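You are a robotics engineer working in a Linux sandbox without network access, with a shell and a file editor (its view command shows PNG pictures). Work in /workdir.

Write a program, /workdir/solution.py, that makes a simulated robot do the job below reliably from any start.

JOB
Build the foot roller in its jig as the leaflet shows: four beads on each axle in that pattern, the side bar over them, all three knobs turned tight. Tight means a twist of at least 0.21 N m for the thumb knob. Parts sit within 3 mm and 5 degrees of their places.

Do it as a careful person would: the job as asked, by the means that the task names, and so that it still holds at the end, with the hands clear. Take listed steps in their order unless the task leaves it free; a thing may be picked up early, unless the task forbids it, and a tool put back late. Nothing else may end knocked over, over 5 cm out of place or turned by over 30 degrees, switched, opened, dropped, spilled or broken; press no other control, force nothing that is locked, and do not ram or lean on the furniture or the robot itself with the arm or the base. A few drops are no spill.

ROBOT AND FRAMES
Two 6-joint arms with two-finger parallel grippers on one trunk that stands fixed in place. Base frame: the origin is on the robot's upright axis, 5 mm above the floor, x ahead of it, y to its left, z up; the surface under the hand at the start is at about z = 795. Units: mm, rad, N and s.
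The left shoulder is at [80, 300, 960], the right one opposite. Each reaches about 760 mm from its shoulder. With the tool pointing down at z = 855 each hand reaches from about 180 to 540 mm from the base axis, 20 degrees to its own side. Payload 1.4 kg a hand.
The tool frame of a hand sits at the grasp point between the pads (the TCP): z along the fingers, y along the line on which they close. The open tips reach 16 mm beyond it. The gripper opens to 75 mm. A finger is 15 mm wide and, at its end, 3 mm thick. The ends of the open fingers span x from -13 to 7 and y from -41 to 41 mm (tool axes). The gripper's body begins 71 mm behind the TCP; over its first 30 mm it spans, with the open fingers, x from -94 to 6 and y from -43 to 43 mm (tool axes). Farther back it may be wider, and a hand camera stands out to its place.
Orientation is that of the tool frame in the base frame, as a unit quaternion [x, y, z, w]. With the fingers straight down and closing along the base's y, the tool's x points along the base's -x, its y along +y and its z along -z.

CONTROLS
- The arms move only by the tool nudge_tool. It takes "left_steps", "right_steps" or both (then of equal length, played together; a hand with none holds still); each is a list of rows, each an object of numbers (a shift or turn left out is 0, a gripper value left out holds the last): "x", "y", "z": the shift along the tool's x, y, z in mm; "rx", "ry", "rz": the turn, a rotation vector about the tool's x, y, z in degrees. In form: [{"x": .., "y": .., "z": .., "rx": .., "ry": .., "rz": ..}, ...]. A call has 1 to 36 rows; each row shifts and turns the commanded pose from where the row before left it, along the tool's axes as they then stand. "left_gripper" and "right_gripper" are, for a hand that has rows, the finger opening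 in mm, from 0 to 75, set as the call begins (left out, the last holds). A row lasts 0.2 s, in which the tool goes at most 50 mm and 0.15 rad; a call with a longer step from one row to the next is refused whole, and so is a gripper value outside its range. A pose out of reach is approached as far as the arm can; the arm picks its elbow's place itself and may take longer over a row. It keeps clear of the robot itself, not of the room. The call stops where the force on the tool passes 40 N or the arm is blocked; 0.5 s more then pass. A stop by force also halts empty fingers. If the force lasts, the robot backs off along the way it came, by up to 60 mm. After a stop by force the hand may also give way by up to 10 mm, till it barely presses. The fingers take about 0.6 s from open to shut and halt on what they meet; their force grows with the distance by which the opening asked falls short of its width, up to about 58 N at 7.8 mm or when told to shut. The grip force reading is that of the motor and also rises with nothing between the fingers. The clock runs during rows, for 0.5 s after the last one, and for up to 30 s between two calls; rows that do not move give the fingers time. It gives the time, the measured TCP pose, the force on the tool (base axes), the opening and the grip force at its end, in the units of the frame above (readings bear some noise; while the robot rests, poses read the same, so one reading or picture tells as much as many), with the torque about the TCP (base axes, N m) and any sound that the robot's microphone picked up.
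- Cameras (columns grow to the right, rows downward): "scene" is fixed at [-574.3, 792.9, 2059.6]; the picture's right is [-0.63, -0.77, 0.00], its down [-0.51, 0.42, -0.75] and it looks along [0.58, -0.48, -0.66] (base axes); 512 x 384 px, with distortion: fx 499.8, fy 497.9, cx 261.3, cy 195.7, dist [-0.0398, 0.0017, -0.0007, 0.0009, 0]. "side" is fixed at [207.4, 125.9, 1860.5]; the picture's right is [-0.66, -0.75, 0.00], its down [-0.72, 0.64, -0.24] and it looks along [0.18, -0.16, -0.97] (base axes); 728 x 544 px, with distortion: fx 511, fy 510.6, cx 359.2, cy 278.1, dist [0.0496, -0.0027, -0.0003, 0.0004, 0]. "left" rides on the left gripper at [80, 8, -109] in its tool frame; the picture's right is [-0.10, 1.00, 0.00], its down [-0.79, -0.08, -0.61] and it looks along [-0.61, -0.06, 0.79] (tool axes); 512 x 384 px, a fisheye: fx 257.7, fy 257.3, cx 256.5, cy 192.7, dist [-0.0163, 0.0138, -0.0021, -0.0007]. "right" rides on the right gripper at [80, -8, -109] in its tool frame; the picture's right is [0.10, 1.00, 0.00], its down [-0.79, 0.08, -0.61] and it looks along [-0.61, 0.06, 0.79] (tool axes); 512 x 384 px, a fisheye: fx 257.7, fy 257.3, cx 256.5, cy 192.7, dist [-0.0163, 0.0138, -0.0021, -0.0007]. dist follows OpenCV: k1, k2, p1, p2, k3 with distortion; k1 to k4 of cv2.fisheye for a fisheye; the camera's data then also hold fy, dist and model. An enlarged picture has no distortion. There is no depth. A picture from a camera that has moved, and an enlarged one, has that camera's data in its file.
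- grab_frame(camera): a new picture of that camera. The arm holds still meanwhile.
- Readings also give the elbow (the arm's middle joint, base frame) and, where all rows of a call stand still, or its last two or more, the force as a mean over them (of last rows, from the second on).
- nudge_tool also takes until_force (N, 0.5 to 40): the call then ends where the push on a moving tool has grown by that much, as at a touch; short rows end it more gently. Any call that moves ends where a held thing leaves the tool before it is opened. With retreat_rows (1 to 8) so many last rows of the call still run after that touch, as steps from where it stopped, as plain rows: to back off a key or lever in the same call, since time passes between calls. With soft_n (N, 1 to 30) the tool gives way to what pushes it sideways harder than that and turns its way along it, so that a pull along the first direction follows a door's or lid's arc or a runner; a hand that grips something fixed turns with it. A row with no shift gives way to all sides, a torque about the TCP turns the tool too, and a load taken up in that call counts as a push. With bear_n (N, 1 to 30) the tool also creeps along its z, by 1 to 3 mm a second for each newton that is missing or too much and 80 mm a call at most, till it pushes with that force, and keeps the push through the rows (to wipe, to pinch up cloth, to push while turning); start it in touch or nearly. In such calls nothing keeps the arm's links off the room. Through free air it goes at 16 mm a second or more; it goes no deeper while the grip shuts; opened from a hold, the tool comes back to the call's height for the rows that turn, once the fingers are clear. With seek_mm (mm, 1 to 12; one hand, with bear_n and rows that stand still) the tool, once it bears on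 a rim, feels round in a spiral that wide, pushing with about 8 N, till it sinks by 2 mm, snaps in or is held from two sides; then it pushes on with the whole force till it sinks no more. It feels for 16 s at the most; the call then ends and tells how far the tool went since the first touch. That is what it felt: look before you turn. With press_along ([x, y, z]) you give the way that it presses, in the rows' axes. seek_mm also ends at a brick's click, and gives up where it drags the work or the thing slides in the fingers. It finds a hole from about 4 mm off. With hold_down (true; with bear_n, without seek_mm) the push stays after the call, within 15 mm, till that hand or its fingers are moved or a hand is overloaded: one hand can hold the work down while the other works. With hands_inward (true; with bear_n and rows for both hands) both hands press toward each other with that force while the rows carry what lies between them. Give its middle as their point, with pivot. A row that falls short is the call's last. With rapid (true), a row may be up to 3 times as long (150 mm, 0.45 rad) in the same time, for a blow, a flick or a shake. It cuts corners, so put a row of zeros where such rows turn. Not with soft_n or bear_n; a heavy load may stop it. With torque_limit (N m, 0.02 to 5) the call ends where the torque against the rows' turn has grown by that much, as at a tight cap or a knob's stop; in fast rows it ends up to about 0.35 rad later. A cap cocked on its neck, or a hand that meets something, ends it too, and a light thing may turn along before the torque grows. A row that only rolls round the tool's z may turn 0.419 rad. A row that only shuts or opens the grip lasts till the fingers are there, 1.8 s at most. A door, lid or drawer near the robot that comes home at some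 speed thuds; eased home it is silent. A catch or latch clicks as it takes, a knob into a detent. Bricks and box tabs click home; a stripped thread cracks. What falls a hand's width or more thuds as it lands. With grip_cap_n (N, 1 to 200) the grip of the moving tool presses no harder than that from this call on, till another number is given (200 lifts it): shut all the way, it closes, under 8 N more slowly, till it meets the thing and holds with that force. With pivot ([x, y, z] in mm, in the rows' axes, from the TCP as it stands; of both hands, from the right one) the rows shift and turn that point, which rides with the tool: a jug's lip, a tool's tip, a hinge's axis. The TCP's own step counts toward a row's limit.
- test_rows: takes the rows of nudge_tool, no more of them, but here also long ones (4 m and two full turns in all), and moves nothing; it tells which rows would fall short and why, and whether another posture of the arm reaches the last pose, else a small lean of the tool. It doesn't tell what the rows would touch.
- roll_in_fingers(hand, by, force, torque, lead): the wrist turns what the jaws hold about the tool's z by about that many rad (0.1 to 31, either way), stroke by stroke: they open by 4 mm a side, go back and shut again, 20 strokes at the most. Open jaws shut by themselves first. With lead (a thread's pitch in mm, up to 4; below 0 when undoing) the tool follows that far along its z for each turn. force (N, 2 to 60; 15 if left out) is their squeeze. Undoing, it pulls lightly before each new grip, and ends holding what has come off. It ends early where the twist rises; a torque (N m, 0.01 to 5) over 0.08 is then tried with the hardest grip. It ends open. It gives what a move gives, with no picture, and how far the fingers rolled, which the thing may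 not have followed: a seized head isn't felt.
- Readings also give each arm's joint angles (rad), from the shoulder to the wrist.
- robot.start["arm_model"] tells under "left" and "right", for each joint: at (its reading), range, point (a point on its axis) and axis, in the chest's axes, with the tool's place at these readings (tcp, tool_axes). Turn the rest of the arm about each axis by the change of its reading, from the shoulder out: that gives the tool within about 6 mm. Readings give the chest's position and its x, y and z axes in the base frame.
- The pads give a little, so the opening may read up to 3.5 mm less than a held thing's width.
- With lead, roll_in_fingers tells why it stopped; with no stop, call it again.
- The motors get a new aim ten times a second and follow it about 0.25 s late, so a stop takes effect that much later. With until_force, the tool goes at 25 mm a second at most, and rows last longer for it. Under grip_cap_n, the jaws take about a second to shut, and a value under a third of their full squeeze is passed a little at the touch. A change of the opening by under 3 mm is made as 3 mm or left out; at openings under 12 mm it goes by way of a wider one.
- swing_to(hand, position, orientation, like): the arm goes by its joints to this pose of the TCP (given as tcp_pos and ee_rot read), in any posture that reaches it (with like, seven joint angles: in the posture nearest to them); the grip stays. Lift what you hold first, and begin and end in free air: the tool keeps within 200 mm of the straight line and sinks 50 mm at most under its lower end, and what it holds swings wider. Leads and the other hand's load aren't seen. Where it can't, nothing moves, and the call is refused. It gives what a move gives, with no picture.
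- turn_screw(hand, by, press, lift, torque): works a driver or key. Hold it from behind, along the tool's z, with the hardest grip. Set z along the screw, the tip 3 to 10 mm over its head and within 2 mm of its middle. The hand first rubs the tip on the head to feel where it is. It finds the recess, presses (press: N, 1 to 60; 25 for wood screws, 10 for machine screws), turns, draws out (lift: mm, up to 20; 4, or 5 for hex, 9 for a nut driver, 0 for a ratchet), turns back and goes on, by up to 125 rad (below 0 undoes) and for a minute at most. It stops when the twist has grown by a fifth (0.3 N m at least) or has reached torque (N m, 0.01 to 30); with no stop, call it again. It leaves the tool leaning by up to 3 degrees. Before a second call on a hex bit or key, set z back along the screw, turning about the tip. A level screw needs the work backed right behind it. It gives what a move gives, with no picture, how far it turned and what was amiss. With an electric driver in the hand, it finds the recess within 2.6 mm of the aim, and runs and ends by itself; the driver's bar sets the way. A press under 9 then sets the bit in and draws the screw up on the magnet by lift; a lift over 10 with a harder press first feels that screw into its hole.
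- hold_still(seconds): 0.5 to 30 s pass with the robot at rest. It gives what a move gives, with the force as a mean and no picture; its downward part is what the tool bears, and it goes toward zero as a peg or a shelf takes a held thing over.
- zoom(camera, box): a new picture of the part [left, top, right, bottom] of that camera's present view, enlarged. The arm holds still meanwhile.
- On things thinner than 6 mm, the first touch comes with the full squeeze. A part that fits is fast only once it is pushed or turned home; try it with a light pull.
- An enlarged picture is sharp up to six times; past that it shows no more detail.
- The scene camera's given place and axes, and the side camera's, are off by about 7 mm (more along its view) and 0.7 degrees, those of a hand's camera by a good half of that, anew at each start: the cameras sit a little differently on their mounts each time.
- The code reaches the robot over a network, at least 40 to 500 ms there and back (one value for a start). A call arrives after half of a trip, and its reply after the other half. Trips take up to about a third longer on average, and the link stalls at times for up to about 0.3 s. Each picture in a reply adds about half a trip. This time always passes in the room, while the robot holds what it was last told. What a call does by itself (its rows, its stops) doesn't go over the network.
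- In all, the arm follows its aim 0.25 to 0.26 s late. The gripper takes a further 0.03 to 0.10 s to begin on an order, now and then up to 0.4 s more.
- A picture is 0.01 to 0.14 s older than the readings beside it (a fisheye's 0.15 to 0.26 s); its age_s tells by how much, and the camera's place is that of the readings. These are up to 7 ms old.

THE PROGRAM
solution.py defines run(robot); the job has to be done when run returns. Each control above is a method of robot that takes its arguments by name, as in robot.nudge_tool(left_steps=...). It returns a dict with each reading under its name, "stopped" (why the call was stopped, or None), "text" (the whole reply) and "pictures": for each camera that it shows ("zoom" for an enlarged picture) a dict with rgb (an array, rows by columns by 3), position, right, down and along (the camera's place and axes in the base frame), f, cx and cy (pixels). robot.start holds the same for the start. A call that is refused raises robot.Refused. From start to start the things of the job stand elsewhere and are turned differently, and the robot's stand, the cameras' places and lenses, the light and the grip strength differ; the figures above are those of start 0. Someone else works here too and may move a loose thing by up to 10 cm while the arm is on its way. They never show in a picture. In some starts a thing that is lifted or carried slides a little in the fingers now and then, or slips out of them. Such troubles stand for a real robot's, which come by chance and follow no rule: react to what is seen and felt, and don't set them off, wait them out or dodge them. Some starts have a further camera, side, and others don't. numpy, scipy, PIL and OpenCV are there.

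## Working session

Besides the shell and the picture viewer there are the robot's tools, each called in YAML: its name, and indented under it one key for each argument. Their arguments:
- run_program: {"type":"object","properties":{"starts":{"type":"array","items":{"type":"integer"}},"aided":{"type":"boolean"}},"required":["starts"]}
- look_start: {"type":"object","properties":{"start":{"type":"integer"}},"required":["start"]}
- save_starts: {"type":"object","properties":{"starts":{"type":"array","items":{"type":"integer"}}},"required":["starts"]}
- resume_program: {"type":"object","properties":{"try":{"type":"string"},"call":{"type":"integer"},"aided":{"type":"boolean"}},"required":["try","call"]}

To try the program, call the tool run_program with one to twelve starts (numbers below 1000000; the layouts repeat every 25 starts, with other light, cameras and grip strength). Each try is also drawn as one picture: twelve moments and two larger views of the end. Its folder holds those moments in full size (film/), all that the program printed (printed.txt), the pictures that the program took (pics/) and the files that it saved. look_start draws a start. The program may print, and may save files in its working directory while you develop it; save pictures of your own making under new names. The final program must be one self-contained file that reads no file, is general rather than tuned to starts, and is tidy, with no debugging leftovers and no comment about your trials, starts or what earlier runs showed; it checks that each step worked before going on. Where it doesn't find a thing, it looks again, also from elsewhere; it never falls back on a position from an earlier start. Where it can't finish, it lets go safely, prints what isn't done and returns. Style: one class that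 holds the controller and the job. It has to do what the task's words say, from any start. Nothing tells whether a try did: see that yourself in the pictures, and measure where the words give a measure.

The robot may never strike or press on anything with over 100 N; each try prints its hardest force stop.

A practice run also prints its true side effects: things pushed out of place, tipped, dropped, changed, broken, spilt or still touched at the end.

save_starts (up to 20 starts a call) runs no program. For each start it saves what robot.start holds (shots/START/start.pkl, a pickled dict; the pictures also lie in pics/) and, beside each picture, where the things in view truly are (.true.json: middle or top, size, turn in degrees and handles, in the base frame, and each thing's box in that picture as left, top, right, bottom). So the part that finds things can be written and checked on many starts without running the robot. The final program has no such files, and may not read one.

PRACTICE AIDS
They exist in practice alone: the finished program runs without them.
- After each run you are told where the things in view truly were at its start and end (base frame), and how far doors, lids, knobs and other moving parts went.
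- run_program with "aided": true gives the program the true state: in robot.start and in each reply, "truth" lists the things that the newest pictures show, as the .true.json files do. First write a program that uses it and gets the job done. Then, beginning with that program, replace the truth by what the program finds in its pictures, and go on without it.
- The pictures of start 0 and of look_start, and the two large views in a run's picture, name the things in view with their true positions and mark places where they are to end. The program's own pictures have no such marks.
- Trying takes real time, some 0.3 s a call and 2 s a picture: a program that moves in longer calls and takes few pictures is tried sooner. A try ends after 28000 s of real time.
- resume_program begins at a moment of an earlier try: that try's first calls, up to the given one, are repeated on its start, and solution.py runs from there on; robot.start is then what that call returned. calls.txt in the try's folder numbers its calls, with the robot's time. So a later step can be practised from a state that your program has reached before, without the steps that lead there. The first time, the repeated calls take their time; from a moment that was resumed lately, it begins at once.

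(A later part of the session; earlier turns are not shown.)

```bash
cd /workdir && cat src/a_geom.py src/b_shapes.py src/c_sight.py
```

```text
"""Builds the foot roller in its jig: twelve beads, the side bar and three thumb knobs.

Lengths are in mm and angles in rad; poses are 4 x 4 matrices. Once the arms are calibrated,
heights count from the table top.
"""
from contextlib import suppress
from itertools import product
from types import SimpleNamespace as Record

import cv2
import numpy as np
from scipy import ndimage, sparse
from scipy.linalg import block_diag
from scipy.optimize import minimize
from scipy.spatial.transform import Rotation

DEG = np.pi / 180
EX, EY, EZ = np.eye(3)


# ---------------------------------------------------------------- poses

def norm(v):
    return np.sqrt(np.sum(np.square(v), axis=-1))


def unit(v):
    return v / (norm(v)[..., None] + 1e-12)


def wrap(angle, period=2 * np.pi):
    return (angle + period / 2) % period - period / 2


def bearing(v):
    return np.arctan2(v[1], v[0])


def angle_between(a, b):
    return np.arccos(np.clip(unit(a) @ unit(b), -1, 1))


def rot(vector):
    return cv2.Rodrigues(np.asarray(vector, float))[0]


def rotvec(matrix):
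    return Rotation.from_matrix(matrix).as_rotvec()


def skew(v):
    return np.cross(np.eye(3), np.asarray(v)[..., None, :])


def rigid(turn=None, shift=(0, 0, 0)):
    pose = np.eye(4)
    if turn is not None:
        pose[:3, :3] = turn
    pose[:3, 3] = shift
    return pose


def inv(pose):
    return rigid(pose[:3, :3].T, -pose[:3, 3] @ pose[:3, :3])


def apply(pose, points):
    return np.asarray(points, float) @ pose[:3, :3].T + pose[:3, 3]


def shifted(pose, shift):
    return rigid(pose[:3, :3], pose[:3, 3] + shift)


def stepped(pose, step):
    """The pose turned about its own origin by step[:3] and shifted by step[3:], in base axes."""
    return rigid(rot(step[:3]) @ pose[:3, :3], pose[:3, 3] + step[3:])


def moved(item, change):
    """A copy of a thing or a view, carried along by a change of pose."""
    return Record(**vars(item) | dict(pose=change @ item.pose))


def difference(pose, origin):
    """The step that leads from origin to pose."""
    return np.r_[rotvec(pose[:3, :3] @ origin[:3, :3].T), pose[:3, 3] - origin[:3, 3]]


def tool_turn(heading, lean):
    """Tool axes for fingers that lean out of the downward vertical toward a heading."""
    return rot(EZ * heading) @ rot(-EY * lean) @ np.diag([-1.0, 1.0, -1.0])


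# ---------------------------------------------------------------- arms

LINK_WEIGHTS = np.array([13.7, 9.8, 4.4, 9.8])
JOINT_STIFFNESS = np.array([80, 80, 80, 10, 10, 10]) * 1000.0
# Expected size of an arm's faults. Rows: joint offsets, gear ratios, sag per N m, backlash,
# the camera's seat (turn, shift), and the tilt of the shoulder's seat with the shift of the readings.
FAULT_SPREAD = np.array([[0.02, 0.02, 0.02, 0.05, 0.05, 0.05],
                         [0.003] * 6,
                         [1e-6, 0.002, 0.002, 0.008, 0.008, 1e-6],
                         [0.003, 0.002, 0.001, 0.001, 0.003, 0.003],
                         [0.006, 0.006, 0.006, 4, 4, 4],
                         [0.002, 0.002, 0.002, 25, 25, 25]])
# The most that a joint makes up for the shift of the readings, which tells as the arm straightens.
SHIFT_LIMIT = 0.145


def make_arm(start, name):
    """Link lengths, joint ranges and the camera's seat, out of the robot's own description."""
    model = start["arm_model"][name]
    points, ranges = np.array(model["point"]), np.array(model["range"])
    forearm, yaw_axis = points[4] - points[3], np.array(model["axis"][5])
    wrist = points[5] + yaw_axis * (yaw_axis @ (points[4] - points[5]))
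    arm = Record(
        name=name, side=np.sign(points[0][1]),
        base=np.r_[points[0][:2], points[1][2]] + np.round(start["chest position"], -1),
        lengths=(norm((points[1] - points[0])[:2]), norm(points[3] - points[1]), norm(forearm),
                 norm(wrist - points[4])),
        bend=model["at"][1] + model["at"][3] - np.arctan2(norm(forearm[:2]), forearm[2]),
        tip=np.array(model["tool_axes"]) @ (model["tcp"] - wrist),
        limits=np.array([[-2.5, 2.5], ranges[1], ranges[3], ranges[4], ranges[5] - np.pi / 2, ranges[6]]),
        faults=np.zeros((6, 6)), level=np.eye(4), slack=np.zeros(6), command=read_pose(start, name),
        gap=start[name + "_finger_gap"], load=None)
    arm.mount = inv(arm.command) @ camera_pose(start["pictures"][name])
    arm.joints = arm.aim = arm.home = solve_joints(arm, arm.command)
    arm.signs = np.sign(np.sum(np.delete(model["axis"], 2, axis=0) * chain(arm, arm.joints)[2], axis=1))
    return arm


def read_pose(reply, name):
    return rigid(Rotation.from_quat(reply[name + "_ee_rot"]).as_matrix(), reply[name + "_tcp_pos"])


def chain(arm, q):
    """The tool's pose, and a point and the direction of each joint's axis."""
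    reach, upper, fore, link = arm.lengths
    yaw = rot(EZ * q[0])
    shoulder = arm.base + reach * yaw[:, 0]
    elbow = shoulder + upper * (yaw @ rot(EY * q[1]))[:, 2]
    knuckle = elbow + fore * (yaw @ rot(EY * (q[1] + q[2] - arm.bend)))[:, 2]
    pitch = yaw @ rot(EY * (q[1] + q[2] + q[3]))
    wrist = knuckle + link * pitch[:, 2]
    turn = pitch @ rot(EX * q[4]) @ rot(EZ * q[5])
    return (rigid(turn, wrist + turn @ arm.tip),
            np.array([arm.base, shoulder, elbow, knuckle, wrist, wrist]),
            np.array([EZ, yaw[:, 1], yaw[:, 1], yaw[:, 1], pitch[:, 0], turn[:, 2]]))


def joint_effects(arm, q, point):
    """How each joint turns the tool and shifts a point that rides with it."""
    _, points, axes = chain(arm, q)
    return np.c_[axes, np.cross(axes, point - points)].T


def read_joints(arm, reply):
    """The joint angles that agree best with both the joint readings and the pose reading."""
    q = arm.signs * (np.delete(reply[arm.name + "_joint angles"], 2) - [0, 0, 0, 0, np.pi / 2, 0])
    pose, weight = chain(arm, q)[0], np.array([0.6] * 3 + [0.005] * 3)
    rows = weight[:, None] * joint_effects(arm, q, pose[:3, 3])
    miss = weight * difference(read_pose(reply, arm.name), pose)
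    return q + np.linalg.solve(rows.T @ rows + np.eye(6), rows.T @ miss)


def solve_joints(arm, pose):
    """The joint angles for a tool pose; those of the straight arm if it is too far away."""
    reach, upper, fore, link = arm.lengths
    wrist = apply(pose, -arm.tip) - arm.base
    yaw = bearing(wrist)
    turn = rot(-EZ * yaw) @ pose[:3, :3]
    swing = -np.arcsin(np.clip(turn[1, 2], -1, 1))
    pitch = np.arctan2(turn[0, 2], turn[2, 2]) % (2 * np.pi)
    roll = bearing((rot(-EX * swing) @ rot(-EY * pitch) @ turn)[:, 0])
    out, up = norm(wrist[:2]) - reach - link * np.sin(pitch), wrist[2] - link * np.cos(pitch)
    elbow = np.arccos(np.clip((out ** 2 + up ** 2 - upper ** 2 - fore ** 2) / (2 * upper * fore), -1, 0.999))
    shoulder = np.arctan2(out, up) - np.arctan2(fore * np.sin(elbow), upper + fore * np.cos(elbow))
    return np.array([yaw, shoulder, elbow + arm.bend, pitch - shoulder - elbow - arm.bend, swing, roll])


def joint_room(arm, q):
    """How far each joint is from the ends of its range, and the elbow from being too straight."""
    return np.r_[q - arm.limits[:, 0], arm.limits[:, 1] - q, (q[2] - arm.bend - 0.2) / 2]


def fault_terms(arm, q, slack):
    """What each joint's offset, gear ratio, sag and backlash are multiplied by in this posture."""
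    pose, points, axes = chain(arm, q)
    centres = np.vstack([(points[1:4] + points[2:5]) / 2, points[4] + 70 * pose[:3, 2]])
    load = np.zeros(6)
    for j in range(1, 5):
        moment = LINK_WEIGHTS[j - 1:] @ (centres[j - 1:] - points[j]) / 1000
        load[j] = moment[0] * axes[j][1] - moment[1] * axes[j][0]
    return np.array([np.ones(6), q, load, -slack])


def friction(arm, q):
    """How far each joint trails its aim: the part that stays, and the part that opposes its motion."""
    load = abs(fault_terms(arm, q, arm.slack)[2])
    return (([0, -2, -15, -2, 0, 0] + q * [0, 0, 8, 4, 1, 0]) / 1000,
            ([5, 6, 3, 7, 11, 9.6] + load * [0, 1.7, 2, 9, 5, 0]) / 1000)


def aim_for(arm, q, way, press=0.0):
    """The aim that brings the joints to q, as each moves its way (-1 to 1) and the tool presses down."""
    stays, opposes = friction(arm, q)
    tool = chain(arm, q)[0]
    torque = -press * joint_effects(arm, q, tool[:3, 3])[5]
    if arm.load:
        torque += arm.load.shape.weight * joint_effects(arm, q, (tool @ arm.load.pose)[:3, 3])[5]
    return q + stays + opposes * way + torque / JOINT_STIFFNESS


def true_joints(arm, q, slack):
    shift = np.linalg.solve(joint_effects(arm, q, arm.base), np.r_[0, 0, 0, arm.faults[5, 3:]])
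    return q + np.sum(arm.faults[:4] * fault_terms(arm, q, slack), axis=0) + shift / max(abs(shift).max() / SHIFT_LIMIT, 1)


def shoulder_seat(arm):
    return arm.level @ rigid(rot(arm.faults[5, :3]), arm.base) @ rigid(shift=-arm.base)


def true_pose(arm, q, slack):
    """Where the tool really is when the motors read q."""
    return shoulder_seat(arm) @ chain(arm, true_joints(arm, q, slack))[0]


def tool_pose(arm):
    return true_pose(arm, arm.joints, arm.slack)


def motor_joints(arm, pose, slack=np.zeros(6), rounds=5):
    """What the motors have to read for the tool really to be at a pose."""
    q = goal = solve_joints(arm, inv(shoulder_seat(arm)) @ pose)
    for _ in range(rounds):
        q = q + goal - true_joints(arm, q, slack)
    return q


def posture_for(arm, pose, margin=0.03):
    """Roughly the same, or None if the joints would not be that far inside their ranges."""
    if joint_room(arm, motor_joints(arm, pose, rounds=0) - arm.faults[0]).min() < margin:
        return None
    q = motor_joints(arm, pose, rounds=2)
    return q if joint_room(arm, q).min() > margin else None


def camera_seat(arm):
    return stepped(arm.mount, arm.faults[4])


# ---------------------------------------------------------------- cameras

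def camera_pose(picture):
    u, _, vt = np.linalg.svd(np.column_stack([picture["right"], picture["down"], picture["along"]]))
    return rigid(u @ vt, picture["position"])


def make_view(picture, arm):
    """A hand camera's picture together with the pose that the arm's model gives it."""
    return Record(rgb=picture["rgb"], hand=arm.name, joints=arm.joints, slack=arm.slack, gap=arm.gap,
                  pose=tool_pose(arm) @ camera_seat(arm),
                  focal=np.array([picture["f"], picture.get("fy", picture["f"])]),
                  centre=np.array([picture["cx"], picture["cy"]]) - 0.5,
                  fisheye=np.r_[picture["dist"][::-1], 1] if picture.get("model") == "fisheye" else None)


def project(view, points):
    local = (np.asarray(points, float) - view.pose[:3, 3]) @ view.pose[:3, :3]
    if view.fisheye is None:
        scale = 1 / np.maximum(local[..., 2], 1e-3)
    else:
        radius = norm(local[..., :2]) + 1e-9
        angle = np.arctan2(radius, local[..., 2])
        scale = angle * np.polyval(view.fisheye, np.minimum(angle, 1.5) ** 2) / radius
    return local[..., :2] * scale[..., None] * view.focal + view.centre


def sight_lines(view, pixels):
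    """Unit vectors through pixels, in the camera's axes."""
    flat = (np.asarray(pixels, float) - view.centre) / view.focal
    if view.fisheye is None:
        return unit(np.concatenate([flat, np.ones_like(flat[..., :1])], axis=-1))
    angle = radius = norm(flat)[..., None] + 1e-9
    for _ in range(6):
        angle = radius / np.polyval(view.fisheye, angle ** 2)
    return np.concatenate([flat * np.sin(angle) / radius, np.cos(angle)], axis=-1)


# ---------------------------------------------------------------- calibration

def track_features(views):
    """Spots seen in three or more views: each sighting's view, spot and line of sight."""
    sift = cv2.SIFT_create(contrastThreshold=0.015, enable_precise_upscale=True)
    lines, marks = [], []
    for view in views:
        grey = cv2.cvtColor(view.rgb, cv2.COLOR_RGB2GRAY)
        keys, words = sift.detectAndCompute(grey, cv2.erode(view.open, np.ones((11, 11))))
        small = np.array([key.size < 14 for key in keys])
        lines.append(sight_lines(view, np.array([key.pt for key in keys])[small]))
        marks.append(np.sqrt(words[small] / words[small].sum(axis=1, keepdims=True)))
    first = np.r_[0, np.cumsum([len(line) for line in lines])]
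    links = []
    for i, j in zip(*np.triu_indices(len(views), 1)):
        alike = marks[i] @ marks[j].T
        best, likest, mutual = alike.argmax(axis=1), alike.max(axis=1), alike.max(axis=0)
        alike[np.arange(len(best)), best] = 0
        a = np.flatnonzero((1 - likest < 0.64 * (1 - alike.max(axis=1))) & (mutual[best] == likest))
        if len(a) < 18:
            continue
        here, there = lines[i][a], lines[j][best[a]]
        _, agree = cv2.findEssentialMat(here[:, :2] / here[:, 2:], there[:, :2] / there[:, 2:], np.eye(3),
                                        cv2.USAC_ACCURATE, 0.999, 0.005)
        if agree is not None and agree.sum() >= 16:
            links.append(np.c_[first[i] + a, first[j] + best[a]][agree.ravel() > 0])
    links = np.concatenate(links)
    graph = sparse.coo_matrix((np.ones(len(links)), links.T), (first[-1], first[-1]))
    spot = sparse.csgraph.connected_components(graph, directed=False)[1]
    keep = np.bincount(spot)[spot] >= 3
    return (np.repeat(np.arange(len(views)), np.diff(first))[keep],
            np.unique(spot[keep], return_inverse=True)[1], np.concatenate(lines)[keep])


def fault_effects(arm, view):
    """The camera pose that the model gives for a view, and how each fault would move it."""
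    nudges = np.diag(FAULT_SPREAD.ravel() / 100)
    trials = [Record(**vars(arm) | dict(faults=arm.faults + nudge.reshape(6, 6))) for nudge in nudges]
    camera, *moved = (true_pose(each, view.joints, view.slack) @ camera_seat(each) for each in [arm] + trials)
    return camera, np.transpose([difference(pose, camera) for pose in moved]) / nudges.diagonal()


def fault_prior(arm):
    """The inverse covariance of the faults: each is small, and in the home posture they nearly cancel at the TCP."""
    by_joint = joint_effects(arm, arm.home, chain(arm, arm.home)[0][:3, 3])[3:]
    rows = np.hstack([by_joint * term for term in fault_terms(arm, arm.home, np.zeros(6))] + [np.eye(3, 12, 9)]) / 4
    return np.diag(FAULT_SPREAD.ravel() ** -2) + rows.T @ rows


def calibrate(arms, views):
    """Bundle adjustment of the arms' faults and the views' poses; gives the well-placed spots."""
    seen_in, spot, lines = track_features(views)
    n, count = len(views), spot.max() + 1
    scatter, prior = np.array([0.002] * 3 + [0.6] * 3), block_diag(*map(fault_prior, arms))

    def gathered(shape, index, values):
        total = np.zeros(shape + values.shape[1:])
        np.add.at(total, index, values)
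        return total

    for k, tolerance in enumerate(np.repeat([0.06, 0.03, 0.015, 0.008, 0.004, 0.002], 3)):
        poses = np.array([view.pose for view in views])[seen_in]
        eyes, rays = poses[:, :3, 3], np.einsum("nij,nj->ni", poses[:, :3, :3], lines)
        if k in (0, 2, 4, 7):
< truncated lines 355-472 >
...knobbly bead", ([(17.5, 13), (19.5, 11), (20.3, 8)], (1,)),
                    ([(17.5, 13), (19, 11.5), (19, 9.5), (20.1, 8)], (1, 3)), roughness=3)
SMOOTH = make_bead("smooth bead", ([(16, 13), (18.5, 12.3), (20.3, 10.5), (21, 8)], (1,)))
KNOB = make_shape("thumb knob",
                  [swept([(0, 11.5), (13.2, 11.5), (14.4, 10.3), (14.4, 1.2), (8.5, 1.2)]),
                   swept([(8.5, 1.2), (8.5, -11.2), (0, -11.2)], grain=0.7)],
                  [(0, 0, 1, 11.5, 14.5, 0, 0), (0, 0, -11.5, 2, 8.5, 0, 0)],
                  [swept([(0, 11.5), (13.7, 11.5), (14.5, 10.7), (14.5, 1.5), (8.85, 1.5), (8.85, -11), (8.35, -11.5),
                          (0, -11.5)], sides=60, grain=0.9)],
                  width=29, waist=6, leeway=9.5, squeeze=30, weight=0.1, foot=11.5, span=28,
                  turns=SPINS, tolerance=[0.03, 0.03, 0.15, 0.6, 0.6, 2], tilts=(0, 15, 70, 100))
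BAR = make_shape("side bar",
                 [swept(mirrored([(0, 8), (12, 8)]), (1, 2), SLAB_CORE, sides=24)]
                 + [swept([(3.8, -8), (3.3, -7.5), (3.3, 7.5), (3.8, 8)], (1, 2), at=x * EX, sides=24) for x in AXLES],
                 [(0, 0, -8, 8, 12, *SLAB_CORE)], width=55, waist=1, leeway=6.5, squeeze=55, weight=1.0, foot=8, span=110,
                 turns=SPINS[::18], tolerance=[0.02, 0.02, 0.009, 0.7, 0.7, 2], tilts=(0,))
STUD = [(0, STUD_TOP), (1.9, STUD_TOP), (2.8, STUD_TOP - 0.9), (2.8, SHOULDER)]
# The lower bar with its axles, and the jig: two brackets and, on the robot's side (y), two battens.
FRAME = make_shape("frame",
                   [swept(STUD, at=x * EX, sides=24, grain=0.7) for x in AXLES]
                   + [swept([(2.8, SHOULDER), (5, SHOULDER), (5.9, SHOULDER - 1), (5.9, 0)], at=x * EX, sides=24)
                      for x in AXLES] + [swept([(0, 0), (12, 0), (12, -1)], (1,), SLAB_CORE, sides=24)],
                   [(0, 0, -16, 0, 12, *SLAB_CORE)] + [(x, 0, 0, SHOULDER, 6, 0, 0) for x in AXLES]
                   + [(x, 0, SHOULDER, STUD_TOP, 3, 0, 0) for x in AXLES]
                   + [(x, 0, -16, -3, 1, 23, 38) for x in (-82, 82)] + [(x, 98, -16, -7, 1, 4, 31) for x in (-32, 32)])
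BOARD = 8.0


def thing_distance(thing, points):
    """Roughly how far points lie outside a thing; negative inside."""
    x, y, z = apply(inv(thing.pose), points).T
    return np.min([np.maximum(np.hypot(np.maximum(abs(x - a) - long, 0), np.maximum(abs(y - b) - wide, 0)) - r,
                              np.maximum(low - z, z - top))
                   for a, b, low, top, r, long, wide in thing.shape.blocks], axis=0).T


def on_board(frame, points):
    """How far inside the edge of the jig's base board points lie."""
    return np.min([300, 135] - abs(apply(inv(frame.pose), points)[..., :2] - [0, 61]), axis=-1)


def finger_distance(points, gap):
    """Roughly how far points, in tool axes, lie outside the fingers."""
    x, y, z = points.T
    beyond = abs(y) - gap / 2
    thickness = np.interp(z, [-50, -20, 0, 14], [25, 10, 5, 3])
    slope = np.interp(x, [-94, -75, -55, -37, -5], [-56, -50, -38, -20, 15])
    return np.max([-beyond, beyond - thickness, x - 6, -94 - x, 0.75 * (z - slope), -66 - z], axis=0).T


# Boxes (least and greatest corner, tool axes) round the palm, the wrist, the camera's stalk and the camera.
HAND_BOXES = np.array([[[-95, -48, -92], [6, 48, -64]], [[-94, -34, -205], [-12, 34, -92]],
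                       [[-12, -13, -127], [70, 13, -116]], [[66, -19, -136], [95, 19, -107]]])
HAND_SKIN = np.vstack([list(product(*np.linspace(*box, 4).T)) for box in HAND_BOXES]
                      + [list(product((-15, 6), (-30, 0, 30), (-40, -13, 14)))])
# Points that fence off an arm's pedestal and the beam under it, counted from the pedestal's foot.
PEDESTAL = np.array([(80 * np.cos(a), 80 * np.sin(a), z) for a in np.arange(-1.6, 1.7, 0.2) for z in range(0, 200, 20)]
                    + list(product((60, 80, 100), range(-300, 300, 20), (20, 40, 60))))


def body_distance(points):
    """How far points, in tool axes, lie outside the rest of the hand."""
    return np.min([np.maximum(low - points, points - high).max(axis=-1) for low, high in HAND_BOXES], axis=0)


def hand_outline(gap):
    """The points of the hand that can come lowest, in tool axes."""
    tips = [(x, side * (gap / 2 + y), 14) for x in (-6, 6) for y in (0, 3) for side in (-1, 1)]
    return np.vstack([tips] + [list(product(*box.T)) for box in HAND_BOXES[:2]]
                     + [(80 + 15 * np.cos(a), y, -121 + 15 * np.sin(a)) for a in (0, np.pi / 2) for y in (-19, 19)])


# ---------------------------------------------------------------- fitting shapes to pictures

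# How far a view's pose is usually off (turn, shift) once the arm is calibrated.
VIEW_SPREAD = np.array([0.003, 0.003, 0.003, 1.5, 1.5, 1.5])


def sample(image, pixels):
    flat = pixels.reshape(len(pixels), -1, 2).astype(np.float32)
    values = cv2.remap(image, flat, None, cv2.INTER_LINEAR, borderMode=cv2.BORDER_REPLICATE)
    return values.reshape(pixels.shape[:-1] + image.shape[2:])


def tones_of(rgb, blur):
    """Log brightness, and the log ratios of red to green and of green to blue."""
    logs = np.log(cv2.GaussianBlur(rgb.astype(np.float32), (0, 0), blur) + 20)
    return logs @ np.float32([[0.3, 1.5, 0], [0.5, -1.5, 1.5], [0.2, 0, -1.5]])


def mask_hand(view, seat, margin):
    """Marks the part of a wide view that neither the lens's rim nor its own hand covers."""
    pixels = np.mgrid[1.5:view.rgb.shape[1]:4, 1.5:view.rgb.shape[0]:4].T
    rays = apply(seat, sight_lines(view, pixels)[:, :, None] * np.arange(70, 200, 4)[:, None])
    clear = np.minimum(finger_distance(rays, view.gap), body_distance(rays)).min(axis=2) > margin
    clear &= norm(pixels - view.centre) < 1.03 * view.focal[0]
    view.open = np.pad(np.kron(clear[1:-1, 1:-1], np.ones((4, 4))), 4).astype(np.uint8)


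def mask_things(view, things):
    """Leaves out what a view shows of these things."""
    for thing in things:
        pixels = project(view, apply(thing.pose, thing.shape.skin))
        cv2.fillConvexPoly(view.open, cv2.convexHull(np.clip(pixels, -9999, 9999).astype(np.int32)), 0)


def visible_edges(thing, view, others, most):
    """Points on the thing's outline and creases that the view shows, and their directions; in its own axes.

    In an enlarged view, points that would crowd into the same square mm of the picture count as one.
    """
    edges = thing.shape.fine_edges if view.fisheye is None else thing.shape.edges
    eye = apply(inv(thing.pose), view.pose[:3, 3])
    one, two = (np.sum((eye - edges[:, :3]) * edges[:, k:k + 3], axis=1) > 0 for k in (6, 9))
    edges = edges[(one != two) | (one & (edges[:, 12] > 0))]
    pixels = project(view, apply(thing.pose, edges[:, :3]))
    kept = np.flatnonzero(sample(view.open, pixels))
    if view.fisheye is None:
        kept = np.intersect1d(kept, np.unique((pixels * norm(eye) / view.focal).round() @ [1, 1e4], return_index=True)[1])
    edges = edges[kept[:most]]
    points = apply(thing.pose, edges[:, :3])
    sight = (view.pose[:3, 3] - points)[:, None]
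    rays = points[:, None] + unit(sight) * np.minimum(np.linspace(1.6, 11, 30) ** 2, norm(sight) - 25)[..., None]
    shown = thing_distance(thing, rays[:, :14]).min(axis=1) > np.clip(thing_distance(thing, points) - 0.2, -3.5, -0.7)
    for other in others:
        if other is not thing and norm(other.pose[:3, 3] - thing.pose[:3, 3]) < 200:
            shown &= thing_distance(other, rays).min(axis=1) > 0.7
    for tool, gap in view.hands:
        if norm(tool[:3, 3] - thing.pose[:3, 3]) < 220:
            local = apply(inv(tool), rays)
            shown &= np.minimum(finger_distance(local, gap), body_distance(local)).min(axis=1) > 1.2
    return edges[shown, :3], edges[shown, 3:6]


def edge_profiles(view, pose, edges, reach):
    """Across each edge: its point and direction, the offsets tried, and how much each looks like that edge."""
    points, along = apply(pose, edges[0]), edges[1] @ pose[:3, :3].T
    sight = unit(points - view.pose[:3, 3])
    across = unit(np.cross(along, sight))
    pixels, aside, onward = project(view, np.array([points, points + across, points + np.cross(sight, across)]))
    step = max(1 / np.median(norm(aside - pixels)), reach / 9)
    count = max(int(reach / step), 2) + 2
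    offsets = np.arange(-count, count + 1) * step
    grid = (pixels[:, None, None] + (aside - pixels)[:, None, None] * offsets[:, None, None]
            + (onward - pixels)[:, None, None] * step * np.array([-1, 0, 1])[:, None])
    tones = sample(view.tones, grid)
    change = norm((tones[:, 2:] - tones[:, :-2]).mean(axis=2))
    stray = norm(ndimage.uniform_filter1d(tones[:, :, 2] - tones[:, :, 0], 3, axis=1))[:, 1:-1]
    return points, across, offsets[1:-1], change, (change ** 2 - stray ** 2) / (change ** 2 + stray ** 2 + 0.002)


def edge_misses(view, pose, edges, reach):
    """For each edge point: itself, the way across, how far off the picture's edge is, the tolerance and the merit."""
    points, across, offsets, change, likeness = edge_profiles(view, pose, edges, reach)
    before, here, after = change[:, :-2], change[:, 1:-1], change[:, 2:]
    merit = np.maximum(likeness[:, 1:-1], 0) * (here >= before) * (here > after)
    rank = merit * np.sqrt(here) * np.exp(-1.5 * (offsets[1:-1] / offsets[-1]) ** 2)
    best = np.arange(len(points)), rank.argmax(axis=1)
    fraction = 0.5 * (after - before)[best] / np.maximum((2 * here - before - after)[best], 1e-6)
    misses = offsets[best[1] + 1] + np.clip(fraction, -1, 1) * (offsets[1] - offsets[0])
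    return points, across, misses, np.full(len(points), 0.3 * offsets[-1]), merit[best]


def fit(thing, views, spread, reaches, others=(), axes=np.eye(3), most=300, group=()):
    """Moves a thing so that its edges fall on those in the views; or else those of a group that moves with it.

    Spread tells how far it may be off (turn, shift) in the given axes. The result's support counts the edge
    points that the pictures bear out, and its score is their share.
    """
    found = Record(shape=thing.shape, pose=thing.pose)
    scale = block_diag(axes, axes) / np.asarray(spread)
    prior = scale @ scale.T
    for k, reach in enumerate(reaches):
        members = [moved(each, found.pose @ inv(thing.pose)) for each in group or [thing]]
        if k % 2 == 0:
            outlines = [visible_edges(each, view, [*members, *others], each.shape.landmarks if group else most)
                        for view, each in product(views, members)]
        parts = [edge_misses(view, each.pose, edges, reach)
                 for (view, each), edges in zip(product(views, members), outlines) if len(edges[0]) > 4]
        if not parts:
            return Record(shape=thing.shape, pose=thing.pose, support=0.0, score=0.0)
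        points, across, misses, widths, merits = map(np.concatenate, zip(*parts))
        rows, step = np.c_[np.cross(points - found.pose[:3, 3], across), across], np.zeros(6)
        for slack in (3, 1.5, 1):
            agreement = merits / (1 + ((misses - rows @ step) / (slack * widths)) ** 2)
            weighted = rows.T * 0.2 * agreement / widths ** 2
            step = np.linalg.solve(weighted @ rows + prior, weighted @ misses - prior @ difference(found.pose, thing.pose))
        found.pose, found.support = stepped(found.pose, step), agreement.sum()
        found.score = found.support / (len(points) + 10)
    return found


def register(view, thing, known):
    """Corrects the pose of a view of a thing by the known things round it; gives the correction."""
    fits = []
    for aside in (0, -2.5, 2.5, -5, 5):
        start, *group = (moved(each, rigid(shift=aside * view.pose[:3, 0])) for each in [thing, *known])
        fits.append(fit(start, [view], VIEW_SPREAD, (3, 2, 1.5, 1, 0.7, 0.7), [thing], group=group))
    found = max(fits, key=lambda each: (each.support + 30) * (1 - norm((each.pose - thing.pose)[:3, 3] / 20) ** 2))
    change = thing.pose @ inv(found.pose)
    view.pose = change @ view.pose
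    return change


def best_fit(shape, poses, views, spread, reaches=(8, 6, 5, 4, 3, 2, 1.5, 1), **more):
    fits = [fit(Record(shape=shape, pose=pose), views, spread, reaches, **more) for pose in poses]
    return max(fits, key=lambda found: found.score)


def fit_held(thing, tool, views, others):
    """Finds a part near where the fingers are thought to have it; failing that, where it may have slid."""
    def near(poses, reaches):
        return [fit(Record(shape=thing.shape, pose=pose), views, [0.03, 0.1, 0.03, 3, 2, 3],
                    np.maximum(reaches, thing.shape.roughness), others, tool[:3, :3]) for pose in poses]

    def likeliest(fits):
        return max(fits, key=lambda each: each.score - 0.012 * norm((each.pose - thing.pose)[:3, 3]))

    ways = (0, EZ, -EZ, heading_of(tool), -heading_of(tool), tool[:3, 1], -tool[:3, 1])
    found = likeliest(near([thing.pose], (5, 4, 3, 2, 1.5, 1, 0.7))
                      + near([shifted(thing.pose, 2.5 * way) for way in ways], (3, 2, 2, 1.5, 1, 0.7)))
    if found.score < 0.4 + 0.05 * thing.shape.roughness:
        slides = [tool @ rigid(rot(EY * turn), (x, 0, z)) @ inv(tool) @ found.pose
                  for turn in (-0.3, 0, 0.3) for x, z in ((0, 0), (-7, 0), (7, 0), (0, -7), (0, 7))]
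        found = max(near(slides, (8, 6, 5, 4, 3, 2, 1.5, 1)), key=lambda each: each.score)
    if thing.shape is KNOB:
        # The fingers hide most of a knob from the side, so the fit is tried all along the nearer line of sight.
        sight = unit(min(((found.pose - view.pose)[:3, 3] for view in views), key=norm))
        found = likeliest(near([shifted(found.pose, 1.5 * step * sight) for step in range(-4, 5)], (1.5, 1, 1, 0.7)))
    return found


def level_shifts(reach):
    return np.mgrid[-reach:reach + 1:4, -reach:reach + 1:4, :1].reshape(3, -1).T


def comb(shape, poses, shifts, views):
    """The few poses, each under its best shift, whose outlines the pictures bear out at all."""
    scores, counts = np.zeros((len(poses), len(shifts))), np.full(len(poses), 10)
    for (i, pose), view in product(enumerate(poses), views):
        points, along = visible_edges(Record(shape=shape, pose=pose), view, (), 80)
        if len(points):
            pixels, onward = project(view, apply(pose, [points, points + along]))
            onward = unit(onward - pixels) * 2 * view.focal / norm((pose - view.pose)[:3, 3])
            grid = pixels + project(view, pose[:3, 3] + shifts[:, None]) - project(view, pose[:3, 3])
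            stray, change = (norm(sample(view.tones, grid + way) - sample(view.tones, grid - way)) ** 2
                             for way in (onward, onward[:, ::-1] * [1, -1]))
            scores[i] += np.sum((change - stray) / (change + stray + 0.01), axis=1)
            counts[i] += len(points)
    best = scores.max(axis=1) / counts
    return [shifted(poses[i], shifts[scores[i].argmax()]) for i in np.argsort(-best)[:4] if best[i] > 0.2]
```

```bash
cd /workdir && cat src/e_plan.py
```

```text
# ---------------------------------------------------------------- planning

LEANS = (0, 15, 30, 35, 40, 45, 50, 55, 60, 65)
HOVER = 55
# How far each joint usually lands from where a small step should take it.
JOINT_SCATTER = np.array([1.6, 4, 6, 4, 3, 3]) / 1000


def clearance(room, arm, q, gap):
    """How far the hand, its load and the forearm stay from everything in the room."""
    pose, joints, _ = chain(arm, true_joints(arm, q, np.zeros(6)))
    seat = shoulder_seat(arm)
    tool = seat @ pose
    local = apply(inv(tool), room.points[norm(room.points - apply(tool, -70 * EZ)) < 220])
    least = np.minimum(finger_distance(local, gap), body_distance(local) - 3).min(initial=60)
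    if room.load:
        least = min(least, thing_distance(room.load, local).min(initial=60))
    body = apply(tool, hand_outline(gap)[8:])
    links = apply(seat, np.vstack([np.linspace(joints[2], joints[3], 9), joints[4]]))
    tall = room.points[room.points[:, 2] > links[:, 2].min() - 70][::4]
    return min(least, np.min(body[:, 2] - floor_at(room.frame, body)) - 2, norm(tall[:, None] - links).min(initial=200) - 42)


def posture_cost(arm, q):
    """Grows as joints near their limits, as the arm straightens and as it reaches across."""
    return 20 * np.sum(np.maximum(0.25 - joint_room(arm, q), 0)) + 0.7 * (abs(q[4]) + abs(q[5])) + 4 * max(abs(q[0]) - 0.8, 0)


def grip_at(shape, lean):
    """Where the tool is, in a part's own axes, when it holds the part."""
    turn = tool_turn(0, lean * DEG)
    return rigid(turn, shape.waist * EZ - 5 * turn[:, 2])


def all_grips(shape):
    """Grips across the width at any lean and, for a small part, the one across its two ends."""
    reach = 180 if shape is KNOB else 90
    grips = [grip_at(shape, lean) for lean in range(-reach, reach, 10)]
    return grips if shape is BAR else grips + [rigid(rot(EX * np.pi / 2), 5 * EY)]


def best_of(options):
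    return max(options, key=lambda option: option.merit, default=None)


def behind_beam(arm, tool, thing):
    """Whether the beam under the robot's shoulders hides a thing from the hand's camera."""
    ray = np.linspace(thing.pose[:3, 3] - 15 * EX, (tool @ arm.mount)[:3, 3], 20)
    return np.any((ray[:, 0] < arm.base[0] + 110) & (ray[:, 2] < 65))


def grasp_of(room, arm, thing, grip, tight=False):
    """The best pose in which an arm can take a thing with that grip, or set it down; None if there is none.

    In a tight place the fingers open less, grip higher up and may brush what is beside the thing.
    """
    shape, options = thing.shape, []
    width = shape.width if abs(grip[2, 1]) < 0.7 else 2 * shape.foot
    gap, least_rise, margin = (width + 9, 4, -1) if tight else (width + 14, 0, 2)
    for tool in thing.pose @ np.array(shape.turns) @ grip:
        if tool[2, 2] > -0.2 or abs(tool[2, 1]) > 0.55:
            continue
        up, tips = unit(EZ - tool[2, 1] * tool[:3, 1]), apply(tool, hand_outline(gap)[:8])
        rise = max(np.max(floor_at(room.frame, tips) + 3.5 - tips[:, 2]) / up[2], least_rise)
        tool, spare = shifted(tool, rise * up), 12
        for height in (0, 20, HOVER):
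            q = posture_for(arm, shifted(tool, height * up)) if rise < shape.leeway else None
            spare = -9 if q is None else min(spare, clearance(room, arm, q, gap))
            if spare < margin:
                break
        else:
            repeats = sum(norm(difference(tool, other) / np.repeat([0.5, 30], 3)) < 1 for other in room.failed)
            doubt = 7 * repeats ** 2 + 120 * behind_beam(arm, shifted(tool, HOVER * up), thing)
            options.append(Record(arm=arm, thing=thing, grip=grip, tool=tool, up=up, width=width, gap=gap,
                                  merit=spare - 0.7 * rise - 10 * abs(tool[2, 1]) - posture_cost(arm, q) - doubt))
    return best_of(options)


def heading_of(tool):
    return unit(np.cross(tool[:3, 1], EZ))


def goals_of(part, grip):
    """The poses in which a part may come down its axle, and what speaks against each.

    The bar may come with its far end raised, which takes less reach; it levels out on the studs.
    """
    for goal, pitch in product(part.pose @ np.array(part.shape.turns[:len(SPINS)]),
                               range(0, 18, 2) if part.shape is BAR else [0]):
        hinge = rigid(shift=goal[:3, 3] + AXLES[0] * heading_of(goal @ grip) - part.shape.foot * EZ)
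        yield hinge @ rigid(rot(-pitch * DEG * (goal @ grip)[:3, 1])) @ inv(hinge) @ goal, 1.5 * pitch


def descents(room, arm, part, grip):
    """For each goal of a held part, the way down its axle and how low it gets; None where there is no way."""
    shape, ways = part.shape, []
    top = room.frame.pose[2, 3] + STUD_TOP + shape.foot - part.pose[2, 3]
    needed = np.clip(top - 44, 0, 57)
    lookout = unit((part.pose[:3, 3] - arm.base * [1, -1, 1]) * [1, 1, 0])
    for goal, drawback in goals_of(part, grip):
        lowest, strain = np.inf, 0
        for height in np.linspace(top + 9, 0, int(top / 9) + 2):
            q = posture_for(arm, shifted(goal, height * EZ) @ grip)
            spare = -1 if q is None else clearance(room, arm, q, shape.width + 10)
            if spare < 3:
                break
            lowest, strain = height, max(strain, posture_cost(arm, q) + (height >= needed) * max(8 - spare, 0))
        drawback += (6 * (heading_of(goal @ grip) @ lookout) ** 2 + 15 * max(grip[2, 2] + 0.72, 0)
                     + (lowest / 24) ** 2 + (grip[0, 3] / 25) ** 2)
        ways.append(Record(arm=arm, grip=grip, goal=goal, top=top, lowest=lowest, sweep=0, strain=strain,
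                           merit=-strain - drawback) if lowest <= needed else None)
    return ways


def sweeps(ways, steps):
    """Those of a knob's ways from which the hand can turn on clockwise by so many steps."""
    for first in range(len(ways)):
        stretch = (ways + ways)[first:first + steps + 1]
        if all(stretch):
            way, strain = stretch[0], max(each.strain for each in stretch)
            yield Record(**vars(way) | dict(sweep=steps * SPIN, strain=strain, merit=way.merit + way.strain - strain))


def descent(room, arm, part, grip):
    ways = descents(room, arm, part, grip)
    return best_of(sweeps(ways, 7) if part.shape is KNOB else filter(None, ways))


def holds(room, arms, part):
    """For each arm and grip that can bring a part to its seat, the best way down; merits count from the best of all.

    The bar may be held nearer to one end, which takes less reach.
    """
    grips = [shifted(grip_at(part.shape, lean), -back * EX) for lean in LEANS
             for back in ((0, 25, 50) if part.shape is BAR else [0])]
    ways = list(filter(None, (descent(room, arm, part, grip) for arm in arms for grip in grips)))
    return [Record(**vars(way) | dict(merit=way.merit - best_of(ways).merit)) for way in ways]


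def stroke(room, arms, part):
    """The way to turn a knob that gets far at a time without strain."""
    strokes = [way for arm in arms for lean in (30, 40, 50, 55)
               for ways in [descents(room, arm, part, grip_at(KNOB, lean))]
               for steps in range(4, 15) for way in sweeps(ways, steps)]
    return max(strokes, key=lambda way: way.sweep / SPIN - 1.5 * way.strain)


def free_spots(room, arm, count):
    """Spots on the board that are far from everything and in easy reach."""
    spots = GROUND[::20, ::20][on_board(room.frame, GROUND[::20, ::20]) > 40] + BOARD * EZ
    free = np.minimum(norm(spots[:, None, :2] - room.points[::5, :2]).min(axis=1), 80)
    return spots[np.argsort(0.15 * abs(norm((spots - arm.base)[:, :2]) - 380) - free)[:count]]


def moves(room, arms, thing, ways, tight):
    """Ways to put a thing down where it can be taken in one of the ways, or at least stands more upright."""
    shape, options = thing.shape, []
    lifts = [list(filter(None, (grasp_of(room, arm, thing, grip, tight) for grip in all_grips(shape)))) for arm in arms]
    for tilt in shape.tilts:
        for own in filter(None, lifts):
            for spot in free_spots(room, own[0].arm, 4 if tilt else 20):
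                for rest, spin in product(lying_at(shape, spot, [tilt], 8), SPINS[:18 if shape is BAR else 1:3]):
                    place = Record(shape=shape, pose=rest @ spin)
                    if thing_distance(place, room.points).min() > 12:
                        options += moves_to(room, place, own, ways)
        if options and best_of(options).merit > -50:
            break
    return options


def moves_to(room, place, lifts, ways):
    pairs = [(lift, drop) for lift in lifts if (drop := grasp_of(room, lift.arm, place, lift.grip))]
    rest = place.pose
    if 0.85 < rest[2, 2] < 0.99:
        rest = rigid(shift=(*rest[:2, 3], BOARD + place.shape.foot))
    onward = [grasp.merit + way.merit for way in ways
              if pairs and (grasp := grasp_of(room, way.arm, Record(shape=place.shape, pose=rest), way.grip))]
    if ways and not onward and rest[2, 2] < lifts[0].thing.pose[2, 2] + 0.05:
        return []
    gain = max(onward, default=-100 if ways else 12) + 20 * (rest[2, 2] - 1)
    return [Record(lift=lift, drop=drop, merit=gain + lift.merit + drop.merit / 2 - 20) for lift, drop in pairs]


def between(arm, start, goal, reach):
    """Postures from start to goal, so close that the tool goes about that far from one to the next."""
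    poses = [chain(arm, q)[0] for q in np.linspace(start, goal, 5)]
    steps = 4 * np.array([difference(a, b) for a, b in zip(poses, poses[1:])])
    count = max(333 * norm(steps[:, :3]).max(), norm(steps[:, 3:]).max()) / reach
    return list(np.linspace(start, goal, int(count) + 2)[1:])


def route(room, arm, goal, gap):
    """Postures that lead to a goal: well clear of everything, no higher than need be and without tipping the load."""
    direct = [arm.joints] + between(arm, arm.joints, goal, 25)
    poses = [chain(arm, q)[0] for q in direct]
    ends = [(poses[i], clearance(room, arm, direct[i], gap)) for i in (0, -1)]
    levels = [end[2, 3] for end, _ in ends]
    heights = np.unique(np.r_[levels, np.arange(min(levels), 340 - arm.level[2, 3], 25)])
    places, postures, costs = [], [], []
    for i, (pose, upright) in enumerate(zip(poses, unit(np.linspace(poses[0][2, :3], poses[-1][2, :3], len(poses))))):
        tipped = pose[:3, :3] @ upright
        turn = rot(unit(np.cross(tipped, EZ)) * angle_between(tipped, EZ)) @ pose[:3, :3]
        wanted = min([25] + [spare - 3 + 0.4 * norm((pose - end)[:2, 3]) for end, spare in ends])
        for j, height in enumerate(heights):
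            q = solve_joints(arm, rigid(turn, (*pose[:2, 3], height)))
            places.append((i, j))
            postures.append(np.clip(q, *arm.limits.T))
            costs.append(max(wanted - clearance(room, arm, postures[-1], gap), 0) ** 2 / 10
                         + 10 * max(0.03 - joint_room(arm, q).min(), 0) + (height - heights[0]) / 5000 + 0.001)
    places, postures = np.array(places), np.array(postures)
    links = (norm(places[:, None] - places) < 1.5) * (norm(postures[:, None] - postures) + costs)
    first, last = np.searchsorted(heights, levels) + [0, len(places) - len(heights)]
    onward = sparse.csgraph.dijkstra(links, indices=last, return_predecessors=True)[1]
    path = [first]
    while path[-1] != last:
        path.append(onward[path[-1]])
    return postures[path[1:]]


def trim_step(effects, miss):
    """The joint step that best removes a small miss; as joints stick and slip, few of them take part."""
    options = []
    for used in product((0, 1), repeat=6):
        part = effects * used
        step = np.linalg.solve(part.T @ part + 100 * np.eye(6), part.T @ miss)
        options.append((10 * np.sum((miss - part @ step) ** 4) + np.sum((part * JOINT_SCATTER) ** 2), step))
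    return min(options[1:], key=lambda each: each[0])[1]


def vantage(room, arm, point, blockers, rival):
    """A posture from which an arm's camera sees a point past the blockers, across a rival line of sight."""
    options = []
    seat = camera_seat(arm)
    for heading, lean, aside, away in product(range(-120, 121, 20), (0, 15, 30, 45, 60), (-0.5, 0, 0.5),
                                              (220, 280, 340, 400)):
        turn = tool_turn(heading * DEG, lean * DEG)
        sight = turn @ seat[:3, :3] @ unit(np.array([aside, -0.33, 1]))
        q = posture_for(arm, rigid(turn, point - away * sight - turn @ seat[:3, 3]), margin=0.1)
        if q is not None:
            level = unit(sight * [1, 1, 0])
            poor = 10 * (level @ rival) ** 2 + 6 * (level @ room.frame.pose[:3, 0]) ** 8 + abs(lean - 40) / 20
            options.append((away / 60 + poor + posture_cost(arm, q) / 2, q, sight))
    for _, q, sight in sorted(options, key=lambda each: each[0]):
        ray = point - sight * np.c_[40:200:10]
        apart = norm(blockers[:, None] - apply(true_pose(arm, q, arm.slack), HAND_SKIN)).min()
        hidden = norm(blockers[:, None] - ray[3:]).min() < 18 or any(
            thing_distance(thing, ray).min() < 10 for thing in room.things if thing.shape is KNOB)
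        if apart > 70 and not hidden and clearance(room, arm, q, 0) > 40:
            return q
    return None
```

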